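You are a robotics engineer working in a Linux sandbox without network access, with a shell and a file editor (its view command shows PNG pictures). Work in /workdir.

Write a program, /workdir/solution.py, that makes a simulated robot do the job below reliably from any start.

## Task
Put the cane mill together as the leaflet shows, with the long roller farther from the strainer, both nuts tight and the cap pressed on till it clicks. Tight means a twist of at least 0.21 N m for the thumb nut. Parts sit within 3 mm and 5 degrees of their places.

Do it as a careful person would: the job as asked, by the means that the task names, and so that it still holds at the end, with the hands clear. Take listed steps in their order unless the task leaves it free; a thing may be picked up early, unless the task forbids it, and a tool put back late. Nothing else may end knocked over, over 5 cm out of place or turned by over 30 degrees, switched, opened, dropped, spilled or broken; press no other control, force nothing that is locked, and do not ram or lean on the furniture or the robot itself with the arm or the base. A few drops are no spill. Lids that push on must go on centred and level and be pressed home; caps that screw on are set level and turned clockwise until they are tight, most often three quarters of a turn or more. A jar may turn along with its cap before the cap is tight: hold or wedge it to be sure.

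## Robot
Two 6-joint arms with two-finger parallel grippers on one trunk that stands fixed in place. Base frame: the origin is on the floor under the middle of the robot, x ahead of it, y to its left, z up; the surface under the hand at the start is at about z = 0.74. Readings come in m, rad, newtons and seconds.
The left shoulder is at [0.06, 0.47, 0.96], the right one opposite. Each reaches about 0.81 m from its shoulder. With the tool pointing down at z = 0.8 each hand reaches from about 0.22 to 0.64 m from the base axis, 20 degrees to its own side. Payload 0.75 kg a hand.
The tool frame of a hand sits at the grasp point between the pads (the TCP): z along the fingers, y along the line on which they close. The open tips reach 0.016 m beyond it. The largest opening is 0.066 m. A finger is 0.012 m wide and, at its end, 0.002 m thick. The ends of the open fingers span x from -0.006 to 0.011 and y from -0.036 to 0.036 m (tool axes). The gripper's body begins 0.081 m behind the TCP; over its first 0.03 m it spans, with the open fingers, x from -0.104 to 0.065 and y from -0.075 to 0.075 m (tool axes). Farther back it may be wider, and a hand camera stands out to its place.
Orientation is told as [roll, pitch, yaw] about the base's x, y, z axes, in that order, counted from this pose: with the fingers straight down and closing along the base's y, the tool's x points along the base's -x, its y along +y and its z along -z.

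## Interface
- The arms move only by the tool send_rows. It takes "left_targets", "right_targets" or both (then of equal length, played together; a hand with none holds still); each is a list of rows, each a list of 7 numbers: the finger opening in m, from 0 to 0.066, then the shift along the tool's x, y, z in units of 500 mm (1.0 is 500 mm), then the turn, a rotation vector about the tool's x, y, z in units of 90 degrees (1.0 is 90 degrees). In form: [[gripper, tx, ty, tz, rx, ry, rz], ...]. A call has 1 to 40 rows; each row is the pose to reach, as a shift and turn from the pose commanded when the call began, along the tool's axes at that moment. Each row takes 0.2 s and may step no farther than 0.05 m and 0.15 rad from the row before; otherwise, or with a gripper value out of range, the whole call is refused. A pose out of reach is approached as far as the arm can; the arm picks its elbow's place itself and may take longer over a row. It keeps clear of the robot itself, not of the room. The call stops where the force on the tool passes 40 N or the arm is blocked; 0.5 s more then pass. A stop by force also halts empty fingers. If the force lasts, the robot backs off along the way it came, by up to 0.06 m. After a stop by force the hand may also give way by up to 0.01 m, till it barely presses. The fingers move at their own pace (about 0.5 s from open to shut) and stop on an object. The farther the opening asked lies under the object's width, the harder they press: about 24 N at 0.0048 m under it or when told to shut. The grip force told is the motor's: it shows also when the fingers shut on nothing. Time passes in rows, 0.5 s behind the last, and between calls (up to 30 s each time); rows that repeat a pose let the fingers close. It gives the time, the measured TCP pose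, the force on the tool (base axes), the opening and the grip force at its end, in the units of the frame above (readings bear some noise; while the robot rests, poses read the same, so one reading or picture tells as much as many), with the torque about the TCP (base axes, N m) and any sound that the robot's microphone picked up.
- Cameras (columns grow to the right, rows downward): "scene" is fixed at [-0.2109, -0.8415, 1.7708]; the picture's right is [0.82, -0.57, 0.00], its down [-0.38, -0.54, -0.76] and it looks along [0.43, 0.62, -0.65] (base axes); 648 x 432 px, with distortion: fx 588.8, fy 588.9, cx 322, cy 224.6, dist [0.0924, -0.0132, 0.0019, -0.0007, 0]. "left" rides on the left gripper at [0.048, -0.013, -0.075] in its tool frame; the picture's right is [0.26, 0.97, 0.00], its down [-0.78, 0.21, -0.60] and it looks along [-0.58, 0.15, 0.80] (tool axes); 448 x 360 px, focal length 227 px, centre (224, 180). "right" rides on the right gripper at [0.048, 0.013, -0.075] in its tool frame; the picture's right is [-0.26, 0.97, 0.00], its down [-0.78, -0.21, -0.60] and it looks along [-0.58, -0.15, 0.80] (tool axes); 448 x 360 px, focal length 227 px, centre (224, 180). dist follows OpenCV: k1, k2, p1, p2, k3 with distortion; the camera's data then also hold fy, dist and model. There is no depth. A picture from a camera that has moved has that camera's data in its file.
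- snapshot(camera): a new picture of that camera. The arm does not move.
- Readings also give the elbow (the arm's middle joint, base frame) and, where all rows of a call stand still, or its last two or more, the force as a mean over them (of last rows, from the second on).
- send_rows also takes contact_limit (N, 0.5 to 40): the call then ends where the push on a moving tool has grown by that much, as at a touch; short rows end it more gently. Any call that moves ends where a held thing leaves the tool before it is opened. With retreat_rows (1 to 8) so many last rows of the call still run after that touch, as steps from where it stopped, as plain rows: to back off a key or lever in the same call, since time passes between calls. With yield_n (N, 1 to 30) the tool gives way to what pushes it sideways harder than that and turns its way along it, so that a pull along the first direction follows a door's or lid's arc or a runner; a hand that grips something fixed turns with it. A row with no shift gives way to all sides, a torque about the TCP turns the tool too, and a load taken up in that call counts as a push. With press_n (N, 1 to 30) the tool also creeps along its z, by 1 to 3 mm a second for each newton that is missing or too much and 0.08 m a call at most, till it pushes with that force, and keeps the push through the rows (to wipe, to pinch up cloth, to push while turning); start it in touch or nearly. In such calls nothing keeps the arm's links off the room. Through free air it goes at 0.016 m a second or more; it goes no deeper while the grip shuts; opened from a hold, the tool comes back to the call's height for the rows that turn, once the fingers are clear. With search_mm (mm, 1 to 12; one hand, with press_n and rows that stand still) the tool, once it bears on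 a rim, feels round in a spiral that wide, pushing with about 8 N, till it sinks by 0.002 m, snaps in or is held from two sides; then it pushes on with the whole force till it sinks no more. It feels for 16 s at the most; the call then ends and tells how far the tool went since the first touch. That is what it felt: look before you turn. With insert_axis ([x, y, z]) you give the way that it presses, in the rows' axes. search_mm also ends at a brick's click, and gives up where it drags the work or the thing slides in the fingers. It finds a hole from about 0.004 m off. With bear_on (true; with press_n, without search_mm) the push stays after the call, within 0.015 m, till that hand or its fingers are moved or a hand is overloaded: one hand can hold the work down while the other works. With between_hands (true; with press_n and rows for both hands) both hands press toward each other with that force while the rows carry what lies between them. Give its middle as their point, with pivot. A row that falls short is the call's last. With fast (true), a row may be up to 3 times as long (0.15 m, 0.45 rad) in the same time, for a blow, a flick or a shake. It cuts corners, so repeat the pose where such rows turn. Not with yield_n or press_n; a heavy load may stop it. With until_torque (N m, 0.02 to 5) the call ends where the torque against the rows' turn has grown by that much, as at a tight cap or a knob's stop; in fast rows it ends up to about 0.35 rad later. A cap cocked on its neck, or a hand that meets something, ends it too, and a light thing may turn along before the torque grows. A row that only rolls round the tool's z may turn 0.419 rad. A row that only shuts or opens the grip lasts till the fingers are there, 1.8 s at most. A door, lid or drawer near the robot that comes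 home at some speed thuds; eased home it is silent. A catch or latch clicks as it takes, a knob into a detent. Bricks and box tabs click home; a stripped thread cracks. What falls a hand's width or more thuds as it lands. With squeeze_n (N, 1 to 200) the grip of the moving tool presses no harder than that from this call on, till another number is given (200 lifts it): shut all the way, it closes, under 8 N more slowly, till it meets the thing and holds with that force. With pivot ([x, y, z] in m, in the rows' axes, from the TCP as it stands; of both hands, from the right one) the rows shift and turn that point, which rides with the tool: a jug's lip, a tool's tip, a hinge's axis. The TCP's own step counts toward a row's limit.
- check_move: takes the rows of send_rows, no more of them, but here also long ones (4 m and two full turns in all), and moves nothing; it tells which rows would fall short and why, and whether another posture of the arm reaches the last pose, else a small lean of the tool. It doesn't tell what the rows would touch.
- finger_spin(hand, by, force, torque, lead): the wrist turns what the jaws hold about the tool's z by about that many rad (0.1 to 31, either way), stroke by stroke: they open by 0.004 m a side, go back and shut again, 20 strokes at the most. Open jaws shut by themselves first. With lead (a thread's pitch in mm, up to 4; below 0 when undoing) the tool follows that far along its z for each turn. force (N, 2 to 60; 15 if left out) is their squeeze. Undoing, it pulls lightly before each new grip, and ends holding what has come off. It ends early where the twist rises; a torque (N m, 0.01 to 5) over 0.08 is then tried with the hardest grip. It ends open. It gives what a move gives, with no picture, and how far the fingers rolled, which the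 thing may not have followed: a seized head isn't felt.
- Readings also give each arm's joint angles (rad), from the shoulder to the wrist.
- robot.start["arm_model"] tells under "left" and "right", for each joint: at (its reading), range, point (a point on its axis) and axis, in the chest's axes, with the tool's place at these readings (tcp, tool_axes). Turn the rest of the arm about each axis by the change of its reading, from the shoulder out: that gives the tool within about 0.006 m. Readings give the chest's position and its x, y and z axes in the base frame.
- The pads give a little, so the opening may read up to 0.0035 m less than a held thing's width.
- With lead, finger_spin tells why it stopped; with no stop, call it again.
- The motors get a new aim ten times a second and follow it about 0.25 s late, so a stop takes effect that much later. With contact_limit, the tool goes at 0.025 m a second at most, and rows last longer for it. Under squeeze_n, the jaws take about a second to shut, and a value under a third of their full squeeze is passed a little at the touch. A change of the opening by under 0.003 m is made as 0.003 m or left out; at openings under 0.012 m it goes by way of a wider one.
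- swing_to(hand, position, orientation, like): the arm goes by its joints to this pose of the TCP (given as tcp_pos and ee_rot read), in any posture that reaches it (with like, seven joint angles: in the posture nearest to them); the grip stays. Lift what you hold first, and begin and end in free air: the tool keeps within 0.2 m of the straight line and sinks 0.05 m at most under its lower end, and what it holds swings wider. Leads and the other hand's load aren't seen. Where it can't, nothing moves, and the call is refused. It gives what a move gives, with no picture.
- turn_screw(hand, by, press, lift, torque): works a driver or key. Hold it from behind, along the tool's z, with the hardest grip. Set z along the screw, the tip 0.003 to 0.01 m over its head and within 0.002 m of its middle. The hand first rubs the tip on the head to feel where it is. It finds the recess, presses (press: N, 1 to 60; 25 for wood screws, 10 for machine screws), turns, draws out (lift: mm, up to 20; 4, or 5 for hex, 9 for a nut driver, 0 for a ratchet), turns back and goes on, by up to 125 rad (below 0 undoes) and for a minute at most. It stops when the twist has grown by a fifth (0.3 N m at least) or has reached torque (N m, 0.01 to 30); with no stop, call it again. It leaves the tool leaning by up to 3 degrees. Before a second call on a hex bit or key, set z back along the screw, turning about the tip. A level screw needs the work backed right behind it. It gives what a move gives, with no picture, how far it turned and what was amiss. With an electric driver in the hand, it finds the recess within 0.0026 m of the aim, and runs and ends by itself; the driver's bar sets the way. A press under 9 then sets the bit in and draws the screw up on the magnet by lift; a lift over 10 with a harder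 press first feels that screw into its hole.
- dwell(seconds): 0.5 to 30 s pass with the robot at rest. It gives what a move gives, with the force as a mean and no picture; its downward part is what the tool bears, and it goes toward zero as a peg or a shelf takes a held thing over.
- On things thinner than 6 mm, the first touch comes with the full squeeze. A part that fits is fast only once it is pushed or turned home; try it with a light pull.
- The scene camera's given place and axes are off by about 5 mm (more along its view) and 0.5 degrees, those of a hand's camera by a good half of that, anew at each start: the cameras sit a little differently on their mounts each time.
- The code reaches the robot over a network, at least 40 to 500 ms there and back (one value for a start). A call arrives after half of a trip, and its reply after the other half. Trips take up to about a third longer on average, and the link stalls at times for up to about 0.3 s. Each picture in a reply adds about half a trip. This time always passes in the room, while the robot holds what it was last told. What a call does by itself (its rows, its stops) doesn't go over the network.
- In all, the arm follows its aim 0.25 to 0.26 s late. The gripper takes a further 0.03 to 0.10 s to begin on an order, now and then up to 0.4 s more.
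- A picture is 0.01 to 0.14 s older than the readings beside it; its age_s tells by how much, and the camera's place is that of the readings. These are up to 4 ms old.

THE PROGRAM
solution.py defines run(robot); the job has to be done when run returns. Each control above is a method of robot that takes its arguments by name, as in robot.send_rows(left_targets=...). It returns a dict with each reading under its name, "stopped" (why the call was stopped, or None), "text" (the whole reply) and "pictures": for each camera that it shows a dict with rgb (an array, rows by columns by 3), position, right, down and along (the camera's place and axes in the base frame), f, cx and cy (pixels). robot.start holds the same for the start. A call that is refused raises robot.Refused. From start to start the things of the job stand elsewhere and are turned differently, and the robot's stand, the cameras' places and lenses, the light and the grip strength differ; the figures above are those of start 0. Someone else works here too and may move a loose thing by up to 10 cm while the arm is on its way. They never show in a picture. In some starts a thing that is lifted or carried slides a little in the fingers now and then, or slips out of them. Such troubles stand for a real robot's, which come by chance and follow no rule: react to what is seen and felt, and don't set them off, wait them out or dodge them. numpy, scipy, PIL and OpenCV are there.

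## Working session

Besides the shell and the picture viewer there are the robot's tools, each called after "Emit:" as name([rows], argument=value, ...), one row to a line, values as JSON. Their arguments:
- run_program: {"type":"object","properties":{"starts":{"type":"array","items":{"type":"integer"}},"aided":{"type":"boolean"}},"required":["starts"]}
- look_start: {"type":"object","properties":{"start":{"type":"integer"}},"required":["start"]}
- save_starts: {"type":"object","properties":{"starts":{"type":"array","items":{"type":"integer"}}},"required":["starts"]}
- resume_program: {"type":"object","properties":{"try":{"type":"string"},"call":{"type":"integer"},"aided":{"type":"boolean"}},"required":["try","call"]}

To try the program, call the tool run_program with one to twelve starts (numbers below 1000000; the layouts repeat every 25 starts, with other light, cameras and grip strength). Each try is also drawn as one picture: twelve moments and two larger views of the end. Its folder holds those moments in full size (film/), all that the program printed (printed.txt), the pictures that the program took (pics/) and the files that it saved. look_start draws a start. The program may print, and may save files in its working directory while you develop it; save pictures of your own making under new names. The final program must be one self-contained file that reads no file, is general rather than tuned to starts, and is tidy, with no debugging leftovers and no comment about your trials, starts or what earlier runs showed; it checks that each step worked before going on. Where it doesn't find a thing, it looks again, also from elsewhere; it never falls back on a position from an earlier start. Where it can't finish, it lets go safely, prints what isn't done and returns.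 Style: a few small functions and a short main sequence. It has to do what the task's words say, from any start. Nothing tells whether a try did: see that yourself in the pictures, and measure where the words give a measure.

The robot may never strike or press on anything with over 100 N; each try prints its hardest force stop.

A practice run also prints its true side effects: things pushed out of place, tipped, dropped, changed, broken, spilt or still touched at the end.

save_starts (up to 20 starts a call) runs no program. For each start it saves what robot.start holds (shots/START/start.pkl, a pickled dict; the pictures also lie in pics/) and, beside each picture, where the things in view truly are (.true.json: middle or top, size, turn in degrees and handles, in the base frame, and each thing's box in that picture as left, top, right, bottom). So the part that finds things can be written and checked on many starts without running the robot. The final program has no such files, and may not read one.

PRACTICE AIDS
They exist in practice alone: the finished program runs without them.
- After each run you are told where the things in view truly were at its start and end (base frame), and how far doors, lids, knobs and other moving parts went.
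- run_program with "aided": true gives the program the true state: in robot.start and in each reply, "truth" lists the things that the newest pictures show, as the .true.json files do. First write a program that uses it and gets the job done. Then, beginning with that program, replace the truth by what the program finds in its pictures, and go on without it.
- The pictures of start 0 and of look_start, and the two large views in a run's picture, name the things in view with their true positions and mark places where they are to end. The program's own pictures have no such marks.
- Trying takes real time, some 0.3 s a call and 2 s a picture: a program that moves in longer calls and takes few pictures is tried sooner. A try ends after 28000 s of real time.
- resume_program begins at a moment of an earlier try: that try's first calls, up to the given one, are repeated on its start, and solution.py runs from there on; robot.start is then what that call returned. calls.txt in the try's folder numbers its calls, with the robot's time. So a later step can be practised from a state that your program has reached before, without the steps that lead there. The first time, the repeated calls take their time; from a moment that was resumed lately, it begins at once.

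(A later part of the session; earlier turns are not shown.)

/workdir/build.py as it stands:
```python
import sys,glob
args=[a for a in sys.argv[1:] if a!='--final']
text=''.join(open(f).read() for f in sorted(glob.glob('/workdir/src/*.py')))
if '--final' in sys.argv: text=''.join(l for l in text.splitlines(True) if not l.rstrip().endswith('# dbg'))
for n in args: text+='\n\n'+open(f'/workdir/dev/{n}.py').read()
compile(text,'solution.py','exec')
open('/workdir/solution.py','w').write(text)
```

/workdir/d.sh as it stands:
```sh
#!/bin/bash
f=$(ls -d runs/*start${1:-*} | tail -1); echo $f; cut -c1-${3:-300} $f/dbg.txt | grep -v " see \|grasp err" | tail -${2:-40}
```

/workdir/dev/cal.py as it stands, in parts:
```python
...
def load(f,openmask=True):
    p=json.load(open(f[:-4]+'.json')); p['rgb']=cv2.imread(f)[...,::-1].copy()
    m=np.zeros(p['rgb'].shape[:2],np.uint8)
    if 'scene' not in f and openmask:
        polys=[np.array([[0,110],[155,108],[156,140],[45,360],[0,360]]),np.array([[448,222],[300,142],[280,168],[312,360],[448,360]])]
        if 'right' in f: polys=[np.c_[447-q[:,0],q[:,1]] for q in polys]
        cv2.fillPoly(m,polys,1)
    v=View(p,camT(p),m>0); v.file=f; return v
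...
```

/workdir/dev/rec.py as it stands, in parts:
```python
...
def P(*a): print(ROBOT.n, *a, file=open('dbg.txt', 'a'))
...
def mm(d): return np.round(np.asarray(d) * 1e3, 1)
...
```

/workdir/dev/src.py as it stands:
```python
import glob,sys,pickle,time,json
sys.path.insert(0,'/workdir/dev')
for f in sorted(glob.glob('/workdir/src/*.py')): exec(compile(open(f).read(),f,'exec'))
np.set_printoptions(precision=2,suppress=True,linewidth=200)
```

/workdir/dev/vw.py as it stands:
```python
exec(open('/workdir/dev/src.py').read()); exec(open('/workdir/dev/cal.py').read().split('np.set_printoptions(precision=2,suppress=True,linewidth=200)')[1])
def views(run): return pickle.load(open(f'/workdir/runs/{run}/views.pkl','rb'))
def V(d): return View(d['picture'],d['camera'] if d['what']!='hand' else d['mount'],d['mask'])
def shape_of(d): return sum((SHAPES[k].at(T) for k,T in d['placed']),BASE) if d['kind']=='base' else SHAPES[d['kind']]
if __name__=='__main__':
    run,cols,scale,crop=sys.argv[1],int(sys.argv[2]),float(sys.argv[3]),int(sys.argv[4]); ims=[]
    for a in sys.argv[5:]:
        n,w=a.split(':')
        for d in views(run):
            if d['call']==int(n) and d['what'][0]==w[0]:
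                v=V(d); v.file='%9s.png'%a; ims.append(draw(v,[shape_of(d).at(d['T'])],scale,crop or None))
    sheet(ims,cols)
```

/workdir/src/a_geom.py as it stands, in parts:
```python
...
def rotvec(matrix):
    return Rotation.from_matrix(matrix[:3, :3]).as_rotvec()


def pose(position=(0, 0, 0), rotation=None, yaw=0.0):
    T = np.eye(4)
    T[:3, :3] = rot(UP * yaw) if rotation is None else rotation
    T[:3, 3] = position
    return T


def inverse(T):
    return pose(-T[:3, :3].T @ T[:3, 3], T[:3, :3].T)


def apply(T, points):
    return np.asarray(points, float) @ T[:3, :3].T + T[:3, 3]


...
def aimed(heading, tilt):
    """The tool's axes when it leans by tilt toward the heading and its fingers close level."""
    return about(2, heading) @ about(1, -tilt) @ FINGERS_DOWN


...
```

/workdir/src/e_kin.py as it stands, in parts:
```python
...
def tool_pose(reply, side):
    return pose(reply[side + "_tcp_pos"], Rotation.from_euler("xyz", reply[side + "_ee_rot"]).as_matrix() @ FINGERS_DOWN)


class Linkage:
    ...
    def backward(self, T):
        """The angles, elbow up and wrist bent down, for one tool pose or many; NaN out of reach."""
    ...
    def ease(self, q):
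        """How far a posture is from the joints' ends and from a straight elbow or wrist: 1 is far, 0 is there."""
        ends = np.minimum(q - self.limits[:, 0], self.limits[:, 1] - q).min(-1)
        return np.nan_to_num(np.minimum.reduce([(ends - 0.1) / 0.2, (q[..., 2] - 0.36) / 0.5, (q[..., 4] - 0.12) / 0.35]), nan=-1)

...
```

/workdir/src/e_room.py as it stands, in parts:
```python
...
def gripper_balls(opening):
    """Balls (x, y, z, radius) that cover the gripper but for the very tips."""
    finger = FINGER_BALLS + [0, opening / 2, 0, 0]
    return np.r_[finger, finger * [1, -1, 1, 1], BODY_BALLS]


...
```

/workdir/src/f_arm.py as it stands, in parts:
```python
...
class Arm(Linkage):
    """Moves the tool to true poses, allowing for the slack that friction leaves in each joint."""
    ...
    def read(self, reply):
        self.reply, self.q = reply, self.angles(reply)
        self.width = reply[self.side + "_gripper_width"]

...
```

View /workdir/runs/033_start6/film.png

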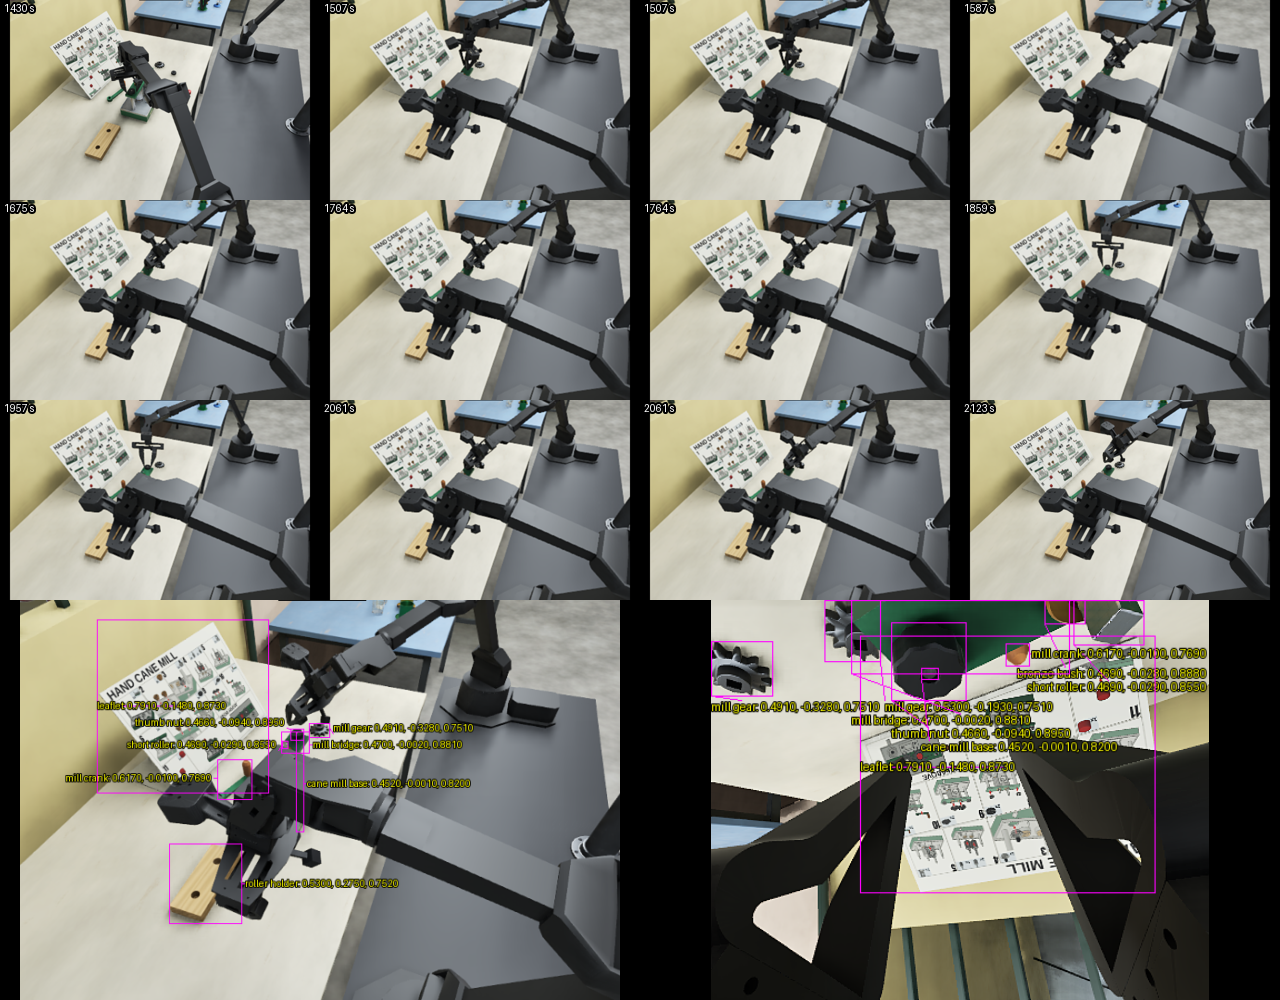

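```bash
cd /workdir
sed -n 119,260p runs/026_start6/dbg.txt | grep -v " see \|travel" | cut -c1-230; grep -A28 "===== 1" runs/026_start4/dbg.txt | cut -c1-200
```

```text
230 ===== 6 bridge left [ 0.   0.8 28. ] w 0.048
234  rehearsed [  3.7   0.5   0.8  -1.1 -13.   -1.5] 0.6117785094773781
242  grasp err [ 0.9  0.   0.7 -6.9 -0.7 18.5]
245  goal merit 0.79
249  mill [3.9 0.5 0.8] f 0.78 ERR [-1.9  3.7 76.5  3.4 10.7 -5.5]
251  mill [4.  0.5 0.7] f 0.85 ERR [-3.3 -0.8 75.4  1.2  7.  -1.5]
258  centre [[-0.2, -1.9, 73.1], [1.7, -0.5, 72.9], [-0.5, 1.2, 71.6], [-0.6, 0.8, 71.5], [1.7, -1.6, 72.6], [-0.2, 1.1, 69.0], [0.4, -1.2, 75.0]] [-6.5 -2.9 -5.1]
260  sink 67.0 [[0.5, -0.6, 70.1], [0.1, -0.5, 63.5]] [10.2 14.  -3.6]
263  centre [[0.2, 0.6, 36.5], [0.6, -0.2, 32.7], [0.1, 0.2, 28.0]] [12.8 11.6  0. ]
266  sink 22.0 [[0.8, -2.4, 24.8], [-0.3, -2.9, 24.8], [-0.9, -2.7, 24.8]] [-14.2  10.   -5.9]
268  mill [4.  0.5 0.7] f 0.48 ERR [ 0.2 -0.8 25.3  4.  -0.3  2.6]
271  centre [[-0.0, 0.7, 29.1], [1.9, -0.1, 32.3], [0.6, 0.3, 27.1]] [ 6.4  3.9 -2.2]
274  sink 22.0 [[0.8, -2.1, 24.9], [-0.8, -2.2, 24.8], [-1.4, -1.6, 24.6]] [-11.5   9.4   1. ]
276  mill [3.8 0.6 0.5] f 0.49 ERR [ 1.3 -0.6 27.1 16.3  3.1  0.3]
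279  centre [[2.4, -1.8, 26.5], [1.0, 1.1, 25.6], [1.3, 1.3, 26.0]] [ 7.6 12.3 -1.2]
281  sink 22.0 [[1.3, 0.5, 24.9], [1.1, 0.5, 17.6]] [ 1.4 14.  -6.3]
282  sink 12.9 [[1.6, 0.3, 12.8]] [ 2.3 -0.2 -6.6]
285  sink 8.2 [[1.7, 0.3, 12.7], [1.5, 0.1, 12.7], [0.0, 0.1, 11.9]] [-10.9   8.7  10. ]
287  sink 3.5 [[0.1, -0.0, 11.8], [-0.5, 0.2, -0.1]] [-5.4  6.7  8.7]
290  placed [-0.1 -1.7 -1.5  8.3 42.1  4.8] f 0.56 0.82
290   TRUTH [0.471, -0.001, 0.881] 90.0 0 [0.876, 0.887]
290 #ck step
290 ===== 7 bush left [ 1.   0.9 20. ] w 0.0315
297  grasp err [ 0.7 -0.2 -0.6 -0.2  1.8 -5.5]
300  goal merit 0.85
303  mill [3.6 0.5 0.3] f 0.58 ERR [-5.8  2.8 88.  13.1 26.4  5.8]
305  mill [3.6 0.7 0.8] f 0.62 ERR [ 1.8 -3.6 77.9 -1.2  0.7  0.8]
312  centre [[-1.2, 1.1, 68.6], [-0.4, 0.5, 70.8], [0.9, -0.6, 74.1], [0.6, -0.9, 71.9], [-0.2, 0.3, 75.9], [-0.2, -0.5, 75.9], [0.4, -1.0, 75.2]] [10.7  4.9  0.2]
313  sink 67.0 [[0.8, 1.3, 62.9]] [ 20.4  18.8 -88.9]
316  centre [[1.0, 1.3, 62.7], [1.0, -1.3, 56.0], [-1.3, 1.1, 59.2]] [  31.6   26.8 -122.3]
318  sink 56.0 [[0.6, -1.4, 60.2], [1.2, -0.5, 55.2]] [  19.7   22.2 -183.4]
321  centre [[0.3, 0.7, 34.0], [0.2, 0.2, 25.8], [0.4, -0.1, 25.5]] [  25.1   23.1 -186.7]
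322  sink 18.0 [[0.6, -0.2, 17.3]] [  23.1   20.7 -184.1]
325  centre [[0.0, -0.2, 16.7], [-0.2, -1.2, 10.9], [0.0, -0.6, 13.9]] [  20.    25.7 -174. ]
328  sink 9.0 [[2.3, -1.4, 12.7], [2.4, -1.7, 10.2], [1.4, -1.8, 9.9]] [  21.7   15.1 -196.5]
330  hand [  0.3  -0.1  -1.4   3.8 -39.2  -1.1] f 0.61 w 30.4
330  mill [ 2.5 -0.2  0.2] f 0.50 ERR [  -1.5    2.8   12.3   -6.8   10.1 -217.1]
333  centre [[0.9, -0.4, 17.7], [0.7, -0.7, 17.4], [-0.3, 0.3, 14.6]] [  9.3   7.4 -43.6]
336  sink 9.0 [[1.1, -1.5, 11.8], [1.1, -2.5, 11.3], [0.1, -1.6, 11.6]] [  7.6   9.7 -45.5]
338  mill [2.4 0.1 0.2] f 0.54 ERR [  0.1  -0.6  11.7  17.1  15.3 -34.4]
341  centre [[0.1, 0.3, 11.9], [2.1, 0.1, 12.0], [2.0, 0.3, 12.1]] [ 20.4  10.4 -24.4]
344  sink 9.0 [[3.0, -1.2, 11.7], [2.9, -1.2, 11.6], [2.5, -1.8, 11.6]] [  9.6  13.  -37.9]
346  mill [ 2.2 -0.2 -0. ] f 0.54 ERR [ -0.6   1.1  11.5  21.6  12.3 -80.9]
348  centre [[-1.1, 1.9, 12.2], [-0.5, 0.9, 13.1]] [ 19.8  13.1 -76. ]
351  sink 9.0 [[0.3, -1.2, 12.2], [0.3, -2.0, 11.9], [-0.7, -2.5, 12.0]] [  4.5  10.6 -78.8]
353  mill [ 2.7 -0.2  0.3] f 0.48 ERR [ -1.7  -1.3  12.    7.3  19.7 -61.5]
354  centre [[0.6, -0.7, 12.4]] [  6.9   9.1 -54.5]
357  sink 9.0 [[1.2, -1.4, 12.0], [1.8, -2.2, 11.6], [1.6, -2.8, 11.7]] [  1.3  13.4 -64.5]
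359  mill [2.4 0.1 0.6] f 0.56 ERR [  0.6  -0.9  11.8  28.5  19.5 -78.7]
361  centre [[-1.6, 3.4, 11.9], [0.3, 1.8, 12.3]] [ 36.   22.8 -51.8]
364  sink 9.0 [[1.8, -0.1, 11.7], [3.2, -1.2, 11.6], [3.5, -1.2, 11.5]] [ 23.5  16.  -61.2]
366  mill [ 2.7 -0.2  0.3] f 0.53 ERR [  -1.4    1.2   11.2   44.4   36.4 -109.5]
368  centre [[-0.5, -0.7, 12.4], [-1.4, -1.0, 12.9]] [  34.5   32.4 -126.9]
371  sink 9.0 [[0.2, -2.6, 11.6], [0.7, -3.0, 11.6], [0.4, -3.1, 11.5]] [  28.8   19.  -142.5]
373  mill [2.7 0.1 0.4] f 0.50 ERR [   0.4    0.9   11.3   32.5   38.2 -157.3]
374  centre [[2.6, 0.7, 12.6]] [  25.8   28.5 -152.7]
377  sink 9.0 [[3.9, -0.3, 11.8], [3.7, -0.4, 11.9], [3.8, -0.5, 12.0]] [  21.4   27.8 -161.3]
379  mill [ 3.  -0.4  0.6] f 0.54 ERR [  -1.1    0.5   11.1   52.1   46.2 -248.3]
382  centre [[-2.1, 1.1, 9.4], [-3.4, 1.8, 9.4], [-2.5, 0.7, 11.3]] [  1.    0.6 -12.2]
384  sink 9.0 [[-2.3, 0.5, 11.4], [-3.1, 0.4, 8.6]] [  0.9   4.  -20. ]
390   lean 13 [-2.76, 3.66, 18.59] 
391  leant [2.8 0.9 7.3] [-3.3  0.5 -0.7]
393  placed [ -0.3   0.5   1.    1.1 -11.1   3.1] f 0.57 0.75
393   TRUTH [0.47, 0.027, 0.886] 42.0 0 [0.876, 0.895]
393 #ck step
393 ===== 8 bush right [ 1.   0.9 20. ] w 0.0315
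404  grasp err [ -2.1  -1.1  -1.5 -17.4  14.4  -4.4]
407  hand [ 1.  -1.8 -0.2 11.2 -9.9 -4.2] f 0.85 w 30.9
407  goal merit 0.73
411  mill [ 0.8  1.4 -0.4] f 0.59 ERR [-4.1 -5.3 61.3 -5.1  7.7  8.8]
413  mill [0.6 1.1 0.1] f 0.61 ERR [-0.5 -0.3 47.1 -2.2  9.1 17.9]
419  centre [[1.9, 1.9, 45.2], [-0.9, -0.1, 42.0], [-2.3, 1.6, 42.8], [1.1, -1.7, 44.2], [1.3, 1.3, 44.2], [-0.3, -0.2, 43.6]] [-8.8  2.3 25.8]
422  sink 39.0 [[0.3, 0.7, 44.3], [-0.2, 1.1, 42.6], [-0.3, 0.8, 39.7]] [-12.6  -4.7  48.4]
424  hand [ 1.  -0.  -0.5  2.  77.1 -1.3] f 0.83 w 30.7
424  mill [0.2 0.2 0.1] f 0.61 ERR [ -2.3  -0.5  41.5 -89.1   7.5  15.6]
427  centre [[1.1, 0.4, 51.1], [1.0, -0.1, 48.8], [0.3, -0.4, 44.1]] [-13.9  12.3 176.5]
429  sink 39.0 [[0.1, 0.9, 40.7], [1.0, 0.2, 35.1]] [-12.4   9.9 208.2]
432  centre [[0.5, 0.2, 26.1], [-0.6, -0.7, 25.2], [1.1, 0.1, 23.7]] [ -6.9  11.  247.8]
433  sink 18.0 [[0.4, 0.2, 17.3]] [ -7.7   8.8 276.9]
436  centre [[0.6, -0.0, 13.9], [0.5, -0.4, 13.0], [-1.0, -0.2, 13.0]] [-10.9  21.8 286.3]
439  sink 9.0 [[2.3, 1.3, 11.7], [2.0, 2.4, 11.2], [2.2, 1.9, 10.9]] [ -2.8  -0.8 298.1]
441  hand [ -0.3   0.   -0.3  -2.5 -20.8   2.1] f 0.73 w 30.7
441  mill [-0.1  0.8  1.1] f 0.68 ERR [ -2.3  -1.   12.    1.8  31.1 285.9]
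442  centre [[-0.1, 0.1, 12.4]] [-12.7  17.9 277.2]
445  sink 9.0 [[0.6, 1.4, 10.8], [0.1, 1.4, 10.4], [0.9, 1.2, 9.6]] [ -8.4   3.6 297.5]
447  hand [ -1.    0.1  -0.2  -2.  -69.2   0.3] f 0.71 w 30.4
447  mill [-0.1  1.3  0.8] f 0.66 ERR [ -1.7  -0.2  11.2  43.9  33.7 259.5]
450  centre [[0.8, 0.8, 15.0], [1.8, 1.1, 16.0], [1.0, -0.7, 13.9]] [-21.6  13.8 189.8]
453  sink 9.0 [[2.8, 2.3, 11.0], [2.6, 2.6, 10.6], [2.8, 2.3, 10.5]] [-12.5  -3.3 208.8]
455  mill [0.4 1.3 0.4] f 0.62 ERR [ -3.9  -0.5  12.3  -7.2  33.2 206.2]
458  centre [[0.1, -0.6, 12.3], [0.0, 2.1, 12.1], [-2.2, 0.3, 13.1]] [-12.3  20.9 224.7]
461  sink 9.0 [[-0.1, 1.6, 11.6], [0.4, 2.6, 11.6], [-0.6, 2.6, 11.5]] [-12.8   9.1 241.7]
463  mill [0.4 1.6 0.4] f 0.69 ERR [ -0.8  -0.6  11.5   4.   27.  229.7]
465  centre [[-0.0, -2.1, 10.1], [0.1, -1.5, 12.5]] [-18.4  19.6 218. ]
467  sink 9.0 [[0.8, -0.7, 12.4], [0.6, -0.8, 6.0]] [-21.1  12.2 236.9]
473   lean 13 [-0.94, -4.87, 14.43] 
474  leant [-0.3 -1.1  5. ] [-3.5  0.4  1.2]
476  placed [ 0.  -0.6  3.3 42.2 16.  -8.4] f 0.69 0.75
476   TRUTH [0.47, -0.027, 0.888] 56.0 4 [0.877, 0.899]
476 #ck step
63 ===== 1 bush left [ 1.   0.9 28. ] w 0.0315
63  travel risk 2.1 3 1
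65  travel risk 3.9 1 8
68  see [ 1.4 -1.6 -1.1 -1.  -1.  -0.2] f 0.73
70  see [-0.2 -0.4  0.3 -0.7  1.  -0.7] f 0.72
73  grasp err [ 0.3  2.1 10.8  4.9 -3.5  8.8]
74 setback the fingers missed the bush
75 ===== 1 bush left [ 1.   0.9 28. ] w 0.0315
75  travel risk 4.6 1 1
78  see [ 1.3 -1.5 -1.1 -0.3  0.2  9.9] f 0.72
80  see [-0.  -0.1 -0.1 -0.6  0.9 -1.3] f 0.75
83  grasp err [ 0.5 -0.1 11.7 -1.8 -5.9 -0.1]
84 setback the fingers missed the bush
85 ===== 1 bush left [ 1.   0.9 28. ] w 0.0315
85  travel risk 4.6 1 1
88  see [ 1.1 -1.4 -0.9 -0.4 -0.9  6.8] f 0.72
90  see [ 0.   0.  -0.4 -2.1  0.3  0.7] f 0.75
93  grasp err [ 0.3  0.1 11.7  4.3 -1.5  3.8]
94 setback the fingers missed the bush
95 Traceback (most recent call last):
  File "solution.py", line 1222, in run
    try: experiment(r)
         ~~~~~~~~~~^^^
  File "solution.py", line 1301, in experiment
    job = fetch(c, seat, turns_of(k, c.mill @ seat.place)); job.approach(); arm, part = job.hold.arm, job.hold.part
                                                            ^^^^^^^^^^^^
AttributeError: 'NoneType' object has no attribute 'approach'
```

```bash
cd /workdir; python - <<'EOF'
exec(open('/workdir/dev/vw.py').read().split("if __name__")[0]); exec(open('/workdir/dev/world.py').read())
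L=pickle.load(open('runs/026_start4/log.pkl','rb'))
r=L[73][2]; print(r['left_tcp_pos'],r['left_ee_rot'],r['left_joint angles'],r['left_wrist_force'],r['left_wrist_torque'],r['left_elbow'])
for t in r['truth']: print(t['name'],t['centre'],t['yaw'],t.get('tilt'))
for i in (69,71,72,73): print(L[i][2]['left_tcp_pos'],L[i][2]['left_joint angles'],L[i][2]['left_wrist_force'])
EOF
python dev/vw.py 026_start4 2 1.5 0 68:t 70:t
```

```text
[0.2529, 0.2807, 0.7785] [0.025, -0.499, 0.763] [1.114, 0.339, 0.0, 2.344, -0.693, 0.775, 2.463] [-1.8, 2.7, 3.0] [0.08, 0.0, 0.06] [0.1292, 0.33, 1.223]
bronze bush [0.317, 0.341, 0.75] 76.0 0
bronze bush [0.253, 0.279, 0.75] -90.0 0
bronze bush [0.47, 0.027, 0.797] -151.0 1
bronze bush [0.42, -0.213, 0.75] -6.0 0
juice strainer [0.307, -0.262, 0.76] 177.0 0
feed guide [0.304, 0.128, 0.78] -166.0 0
long roller [0.324, 0.274, 0.818] 180.0 0
mill gear [0.628, -0.01, 0.751] 165.0 0
short roller [0.362, 0.43, 0.804] -6.0 0
mill gear [0.523, -0.439, 0.751] -78.0 0
mill bridge [0.394, 0.258, 0.745] -93.0 0
mill crank [0.499, -0.284, 0.769] 84.0 0
thumb nut [0.263, 0.023, 0.748] 54.0 0
thumb nut [0.655, -0.246, 0.748] 3.0 0
shaft cap [0.4, -0.264, 0.748] 20.0 0
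roller holder [0.53, 0.275, 0.752] -90.0 0
[0.2502, 0.2833, 0.8008] [1.114, 0.251, 0.0, 2.358, -0.644, 0.827, 2.386] [-1.8, 3.5, 2.3]
[0.2525, 0.2814, 0.7787] [1.114, 0.337, 0.0, 2.347, -0.693, 0.777, 2.463] [-1.9, 2.8, 2.8]
[0.2526, 0.281, 0.7786] [1.114, 0.339, 0.0, 2.346, -0.693, 0.777, 2.463] [-1.6, 2.1, 3.0]
[0.2529, 0.2807, 0.7785] [1.114, 0.339, 0.0, 2.344, -0.693, 0.775, 2.463] [-1.8, 2.7, 3.0]
```

View /workdir/v/a.png

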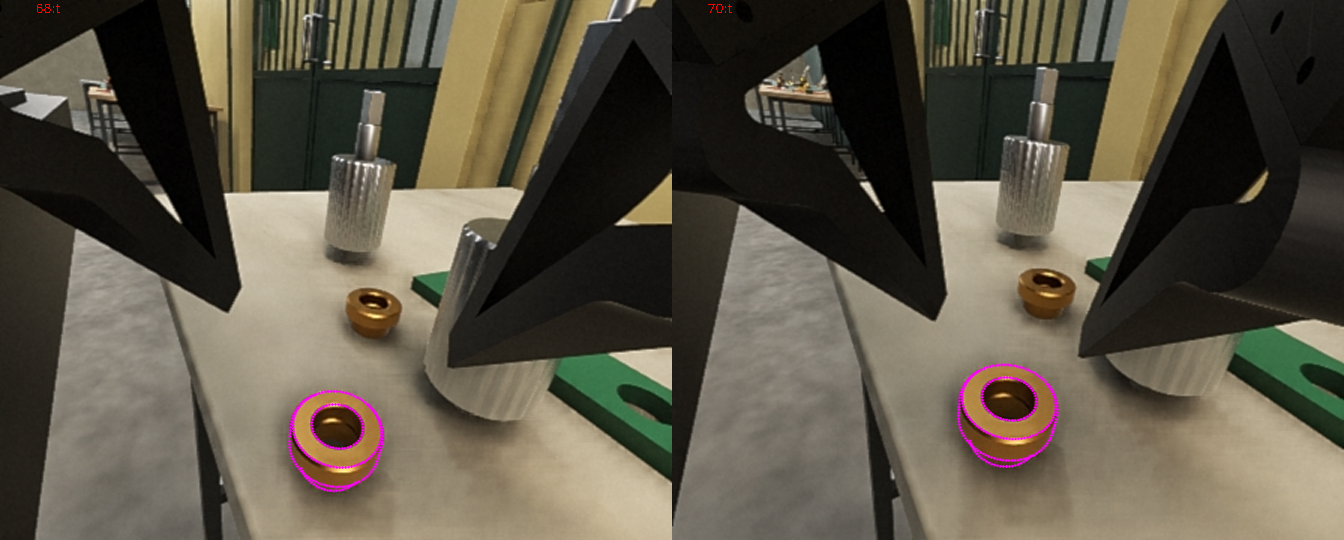

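```bash
cd /workdir; cat > dev/x19.py <<'EOF'
def experiment(robot):
    arm = Arm(robot, 'left'); T0 = inverse(tool_pose(robot.start, 'left'))
    def ask(T):
        D = T0 @ T; r = robot.check_move(left_targets=[[.045, *D[:3, 3] / .5, *rotvec(D) / (np.pi / 2)]]); return r['text'].replace('\n', ' ')[:260]
    for head, tilt in ((44, 28), (0, 0), (90, 0), (180, 0), (0, 41), (-90, 20)):
        for x in (.21, .23, .25, .27, .29):
            T = pose([x, .2, .765], aimed(np.radians(head), np.radians(tilt))); b = gripper_balls(.045); p = apply(T, b[:, :3])
            P(head, tilt, x, 'ease %.2f' % arm.ease(arm.backward(T)), [mm((p[:, 0] - b[:, 3])[p[:, 2] - b[:, 3] < z].min()) for z in (.8, .82, .84, .86, .9)], ask(T))
EOF
python build.py rec world aid x19
```

```text
(no output)
```

Emit:
run_program(starts=[4], aided=true)

```text
start 4: the program ran to its end; ended at 8 s after 30 calls; force stops 0; side effects: none; picture: runs/034_start4/film.png
truly, at the start (base frame, m): bronze bush middle [0.317, 0.341, 0.75], turned 76.0 degrees; bronze bush middle [0.253, 0.279, 0.75], turned -90.0 degrees; bronze bush middle [0.562, -0.16, 0.75], turned -128.0 degrees; bronze bush middle [0.42, -0.213, 0.75], turned -6.0 degrees; juice strainer middle [0.307, -0.262, 0.76], turned 177.0 degrees; feed guide middle [0.304, 0.128, 0.78], turned -166.0 degrees; long roller middle [0.324, 0.274, 0.818], turned 180.0 degrees; mill gear middle [0.628, -0.01, 0.751], turned 165.0 degrees; short roller middle [0.362, 0.43, 0.804], turned -6.0 degrees; mill gear middle [0.523, -0.439, 0.751], turned -78.0 degrees; mill bridge middle [0.394, 0.258, 0.745], turned -93.0 degrees; mill crank middle [0.499, -0.284, 0.769], turned 84.0 degrees; thumb nut middle [0.263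, 0.023, 0.748], turned 54.0 degrees; thumb nut middle [0.655, -0.246, 0.748], turned 3.0 degrees; shaft cap middle [0.4, -0.264, 0.748], turned 20.0 degrees; cane mill base middle [0.452, 0.0, 0.82], turned -90.0 degrees
truly, at the end (base frame, m): bronze bush middle [0.317, 0.341, 0.75], turned 76.0 degrees; bronze bush middle [0.253, 0.279, 0.75], turned -90.0 degrees; bronze bush middle [0.562, -0.16, 0.75], turned -128.0 degrees; bronze bush middle [0.42, -0.213, 0.75], turned -6.0 degrees; juice strainer middle [0.307, -0.262, 0.76], turned 177.0 degrees; feed guide middle [0.304, 0.128, 0.78], turned -166.0 degrees; long roller middle [0.324, 0.274, 0.818], turned 180.0 degrees; mill gear middle [0.628, -0.01, 0.751], turned 165.0 degrees; short roller middle [0.362, 0.43, 0.804], turned -6.0 degrees; mill gear middle [0.523, -0.439, 0.751], turned -78.0 degrees; mill bridge middle [0.394, 0.258, 0.745], turned -93.0 degrees; mill crank middle [0.499, -0.284, 0.769], turned 84.0 degrees; thumb nut middle [0.263, 0.023, 0.748], turned 54.0 degrees; thumb nut middle [0.655, -0.246, 0.748], turned 3.0 degrees; shaft cap middle [0.4, -0.264, 0.748], turned 20.0 degrees; cane mill base middle [0.452, 0.0, 0.82], turned -90.0 degrees
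calls 30 real s 8 cpu 0
```

```bash
cd /workdir; ./d.sh 4 130 330 | sed 's/np.float64//g'; python - <<'EOF'
import cv2,numpy as np
a=[cv2.imread(f'/workdir/shots/{s}/pics/'+sorted(__import__('os').listdir(f'/workdir/shots/{s}/pics'))[0].split('_')[0]+'_scene.png') for s in (0,1,2,3,4,5)]
cv2.imwrite('v/a.png',np.vstack([np.hstack(a[i:i+3]) for i in (0,3)]))
EOF
```

```text
runs/034_start4
1 44 28 0.21 ease 2.13 [(125.4), (115.9), (109.8), (109.8), (107.8)] left hand would fall short: row 1 (row 1: the arm would meet the robot's body; short by 0.05 m and 0.14 rad; no clear posture reaches the last pose from here)
2 44 28 0.23 ease 2.16 [(145.4), (135.9), (129.8), (129.8), (127.8)] left hand would fall short: row 1 (row 1: the arm would meet the robot's body; short by 0.039 m and 0.122 rad; no clear posture reaches the last pose from here; it does with the tool turned by [-0.017, 0.489, 0.
3 44 28 0.25 ease 2.15 [(165.4), (155.9), (149.8), (149.8), (147.8)] left hand would fall short: row 1 (row 1: the arm would meet the robot's body; short by 0.01 m and 0.035 rad; no clear posture reaches the last pose from here; it does with the tool turned by [-0.175, 0.192, 0.0
4 44 28 0.27 ease 2.14 [(185.4), (175.9), (169.8), (169.8), (167.8)] every row is in reach
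5 44 28 0.29 ease 2.14 [(205.4), (195.9), (189.8), (189.8), (187.8)] every row is in reach
6 0 0 0.21 ease 1.18 [(188.5), (180.6), (142.0), (142.0), (142.0)] every row is in reach
7 0 0 0.23 ease 1.24 [(208.5), (200.6), (162.0), (162.0), (162.0)] every row is in reach
8 0 0 0.25 ease 1.30 [(228.5), (220.6), (182.0), (182.0), (182.0)] every row is in reach
9 0 0 0.27 ease 1.37 [(248.5), (240.6), (202.0), (202.0), (202.0)] every row is in reach
10 0 0 0.29 ease 1.44 [(268.5), (260.6), (222.0), (222.0), (222.0)] every row is in reach
11 90 0 0.21 ease 1.18 [(163.0), (158.0), (131.0), (131.0), (131.0)] left hand would fall short: row 1 (row 1: the arm would meet the robot's body; short by 0.047 m and 0.227 rad; no clear posture reaches the last pose from here)
12 90 0 0.23 ease 1.24 [(183.0), (178.0), (151.0), (151.0), (151.0)] left hand would fall short: row 1 (row 1: the arm would meet the robot's body; short by 0.018 m and 0.087 rad; no clear posture reaches the last pose from here; it does with the tool turned by [-0.192, 0.192, 0.
13 90 0 0.25 ease 1.30 [(203.0), (198.0), (171.0), (171.0), (171.0)] every row is in reach
14 90 0 0.27 ease 1.37 [(223.0), (218.0), (191.0), (191.0), (191.0)] every row is in reach
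15 90 0 0.29 ease 1.44 [(243.0), (238.0), (211.0), (211.0), (211.0)] every row is in reach
16 180 0 0.21 ease 1.18 [(188.5), (184.0), (172.0), (99.0), (99.0)] every row is in reach
17 180 0 0.23 ease 1.24 [(208.5), (204.0), (192.0), (119.0), (119.0)] every row is in reach
18 180 0 0.25 ease 1.30 [(228.5), (224.0), (212.0), (139.0), (139.0)] every row is in reach
19 180 0 0.27 ease 1.37 [(248.5), (244.0), (232.0), (159.0), (159.0)] every row is in reach
20 180 0 0.29 ease 1.44 [(268.5), (264.0), (252.0), (179.0), (179.0)] every row is in reach
21 0 41 0.21 ease 1.23 [(102.2), (99.8), (86.7), (60.5), (34.2)] left hand would fall short: row 1 (row 1: the arm would meet the robot's body; short by 0.047 m and 0.105 rad; no clear posture reaches the last pose from here)
22 0 41 0.23 ease 1.30 [(122.2), (119.8), (106.7), (80.5), (54.2)] left hand would fall short: row 1 (row 1: the arm would meet the robot's body; short by 0.046 m and 0.105 rad; no clear posture reaches the last pose from here)
23 0 41 0.25 ease 1.39 [(142.2), (139.8), (126.7), (100.5), (74.2)] left hand would fall short: row 1 (row 1: the arm would meet the robot's body; short by 0.043 m and 0.105 rad; no clear posture reaches the last pose from here; it does with the tool turned by [0.0, 0.524, -0.017
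24 0 41 0.27 ease 1.51 [(162.2), (159.8), (146.7), (120.5), (94.2)] left hand would fall short: row 1 (row 1: the arm would meet the robot's body; short by 0.03 m and 0.07 rad; no clear posture reaches the last pose from here; it does with the tool turned by [0.0, 0.262, 0.0] rad
25 0 41 0.29 ease 1.56 [(182.2), (179.8), (166.7), (140.5), (114.2)] every row is in reach
26 -90 20 0.21 ease 0.30 [(158.0), (158.0), (131.0), (131.0), (131.0)] left hand would fall short: row 1 (row 1: the arm would meet the robot's body; short by 0.052 m and 0.262 rad; no clear posture reaches the last pose from here)
27 -90 20 0.23 ease 0.39 [(178.0), (178.0), (151.0), (151.0), (151.0)] left hand would fall short: row 1 (row 1: the arm would meet the robot's body; short by 0.026 m and 0.14 rad; no clear posture reaches the last pose from here; it does with the tool turned by [0.0, 0.244, -0.0
28 -90 20 0.25 ease 0.49 [(198.0), (198.0), (171.0), (171.0), (171.0)] every row is in reach
29 -90 20 0.27 ease 0.59 [(218.0), (218.0), (191.0), (191.0), (191.0)] every row is in reach
30 -90 20 0.29 ease 0.69 [(238.0), (238.0), (211.0), (211.0), (211.0)] every row is in reach
```

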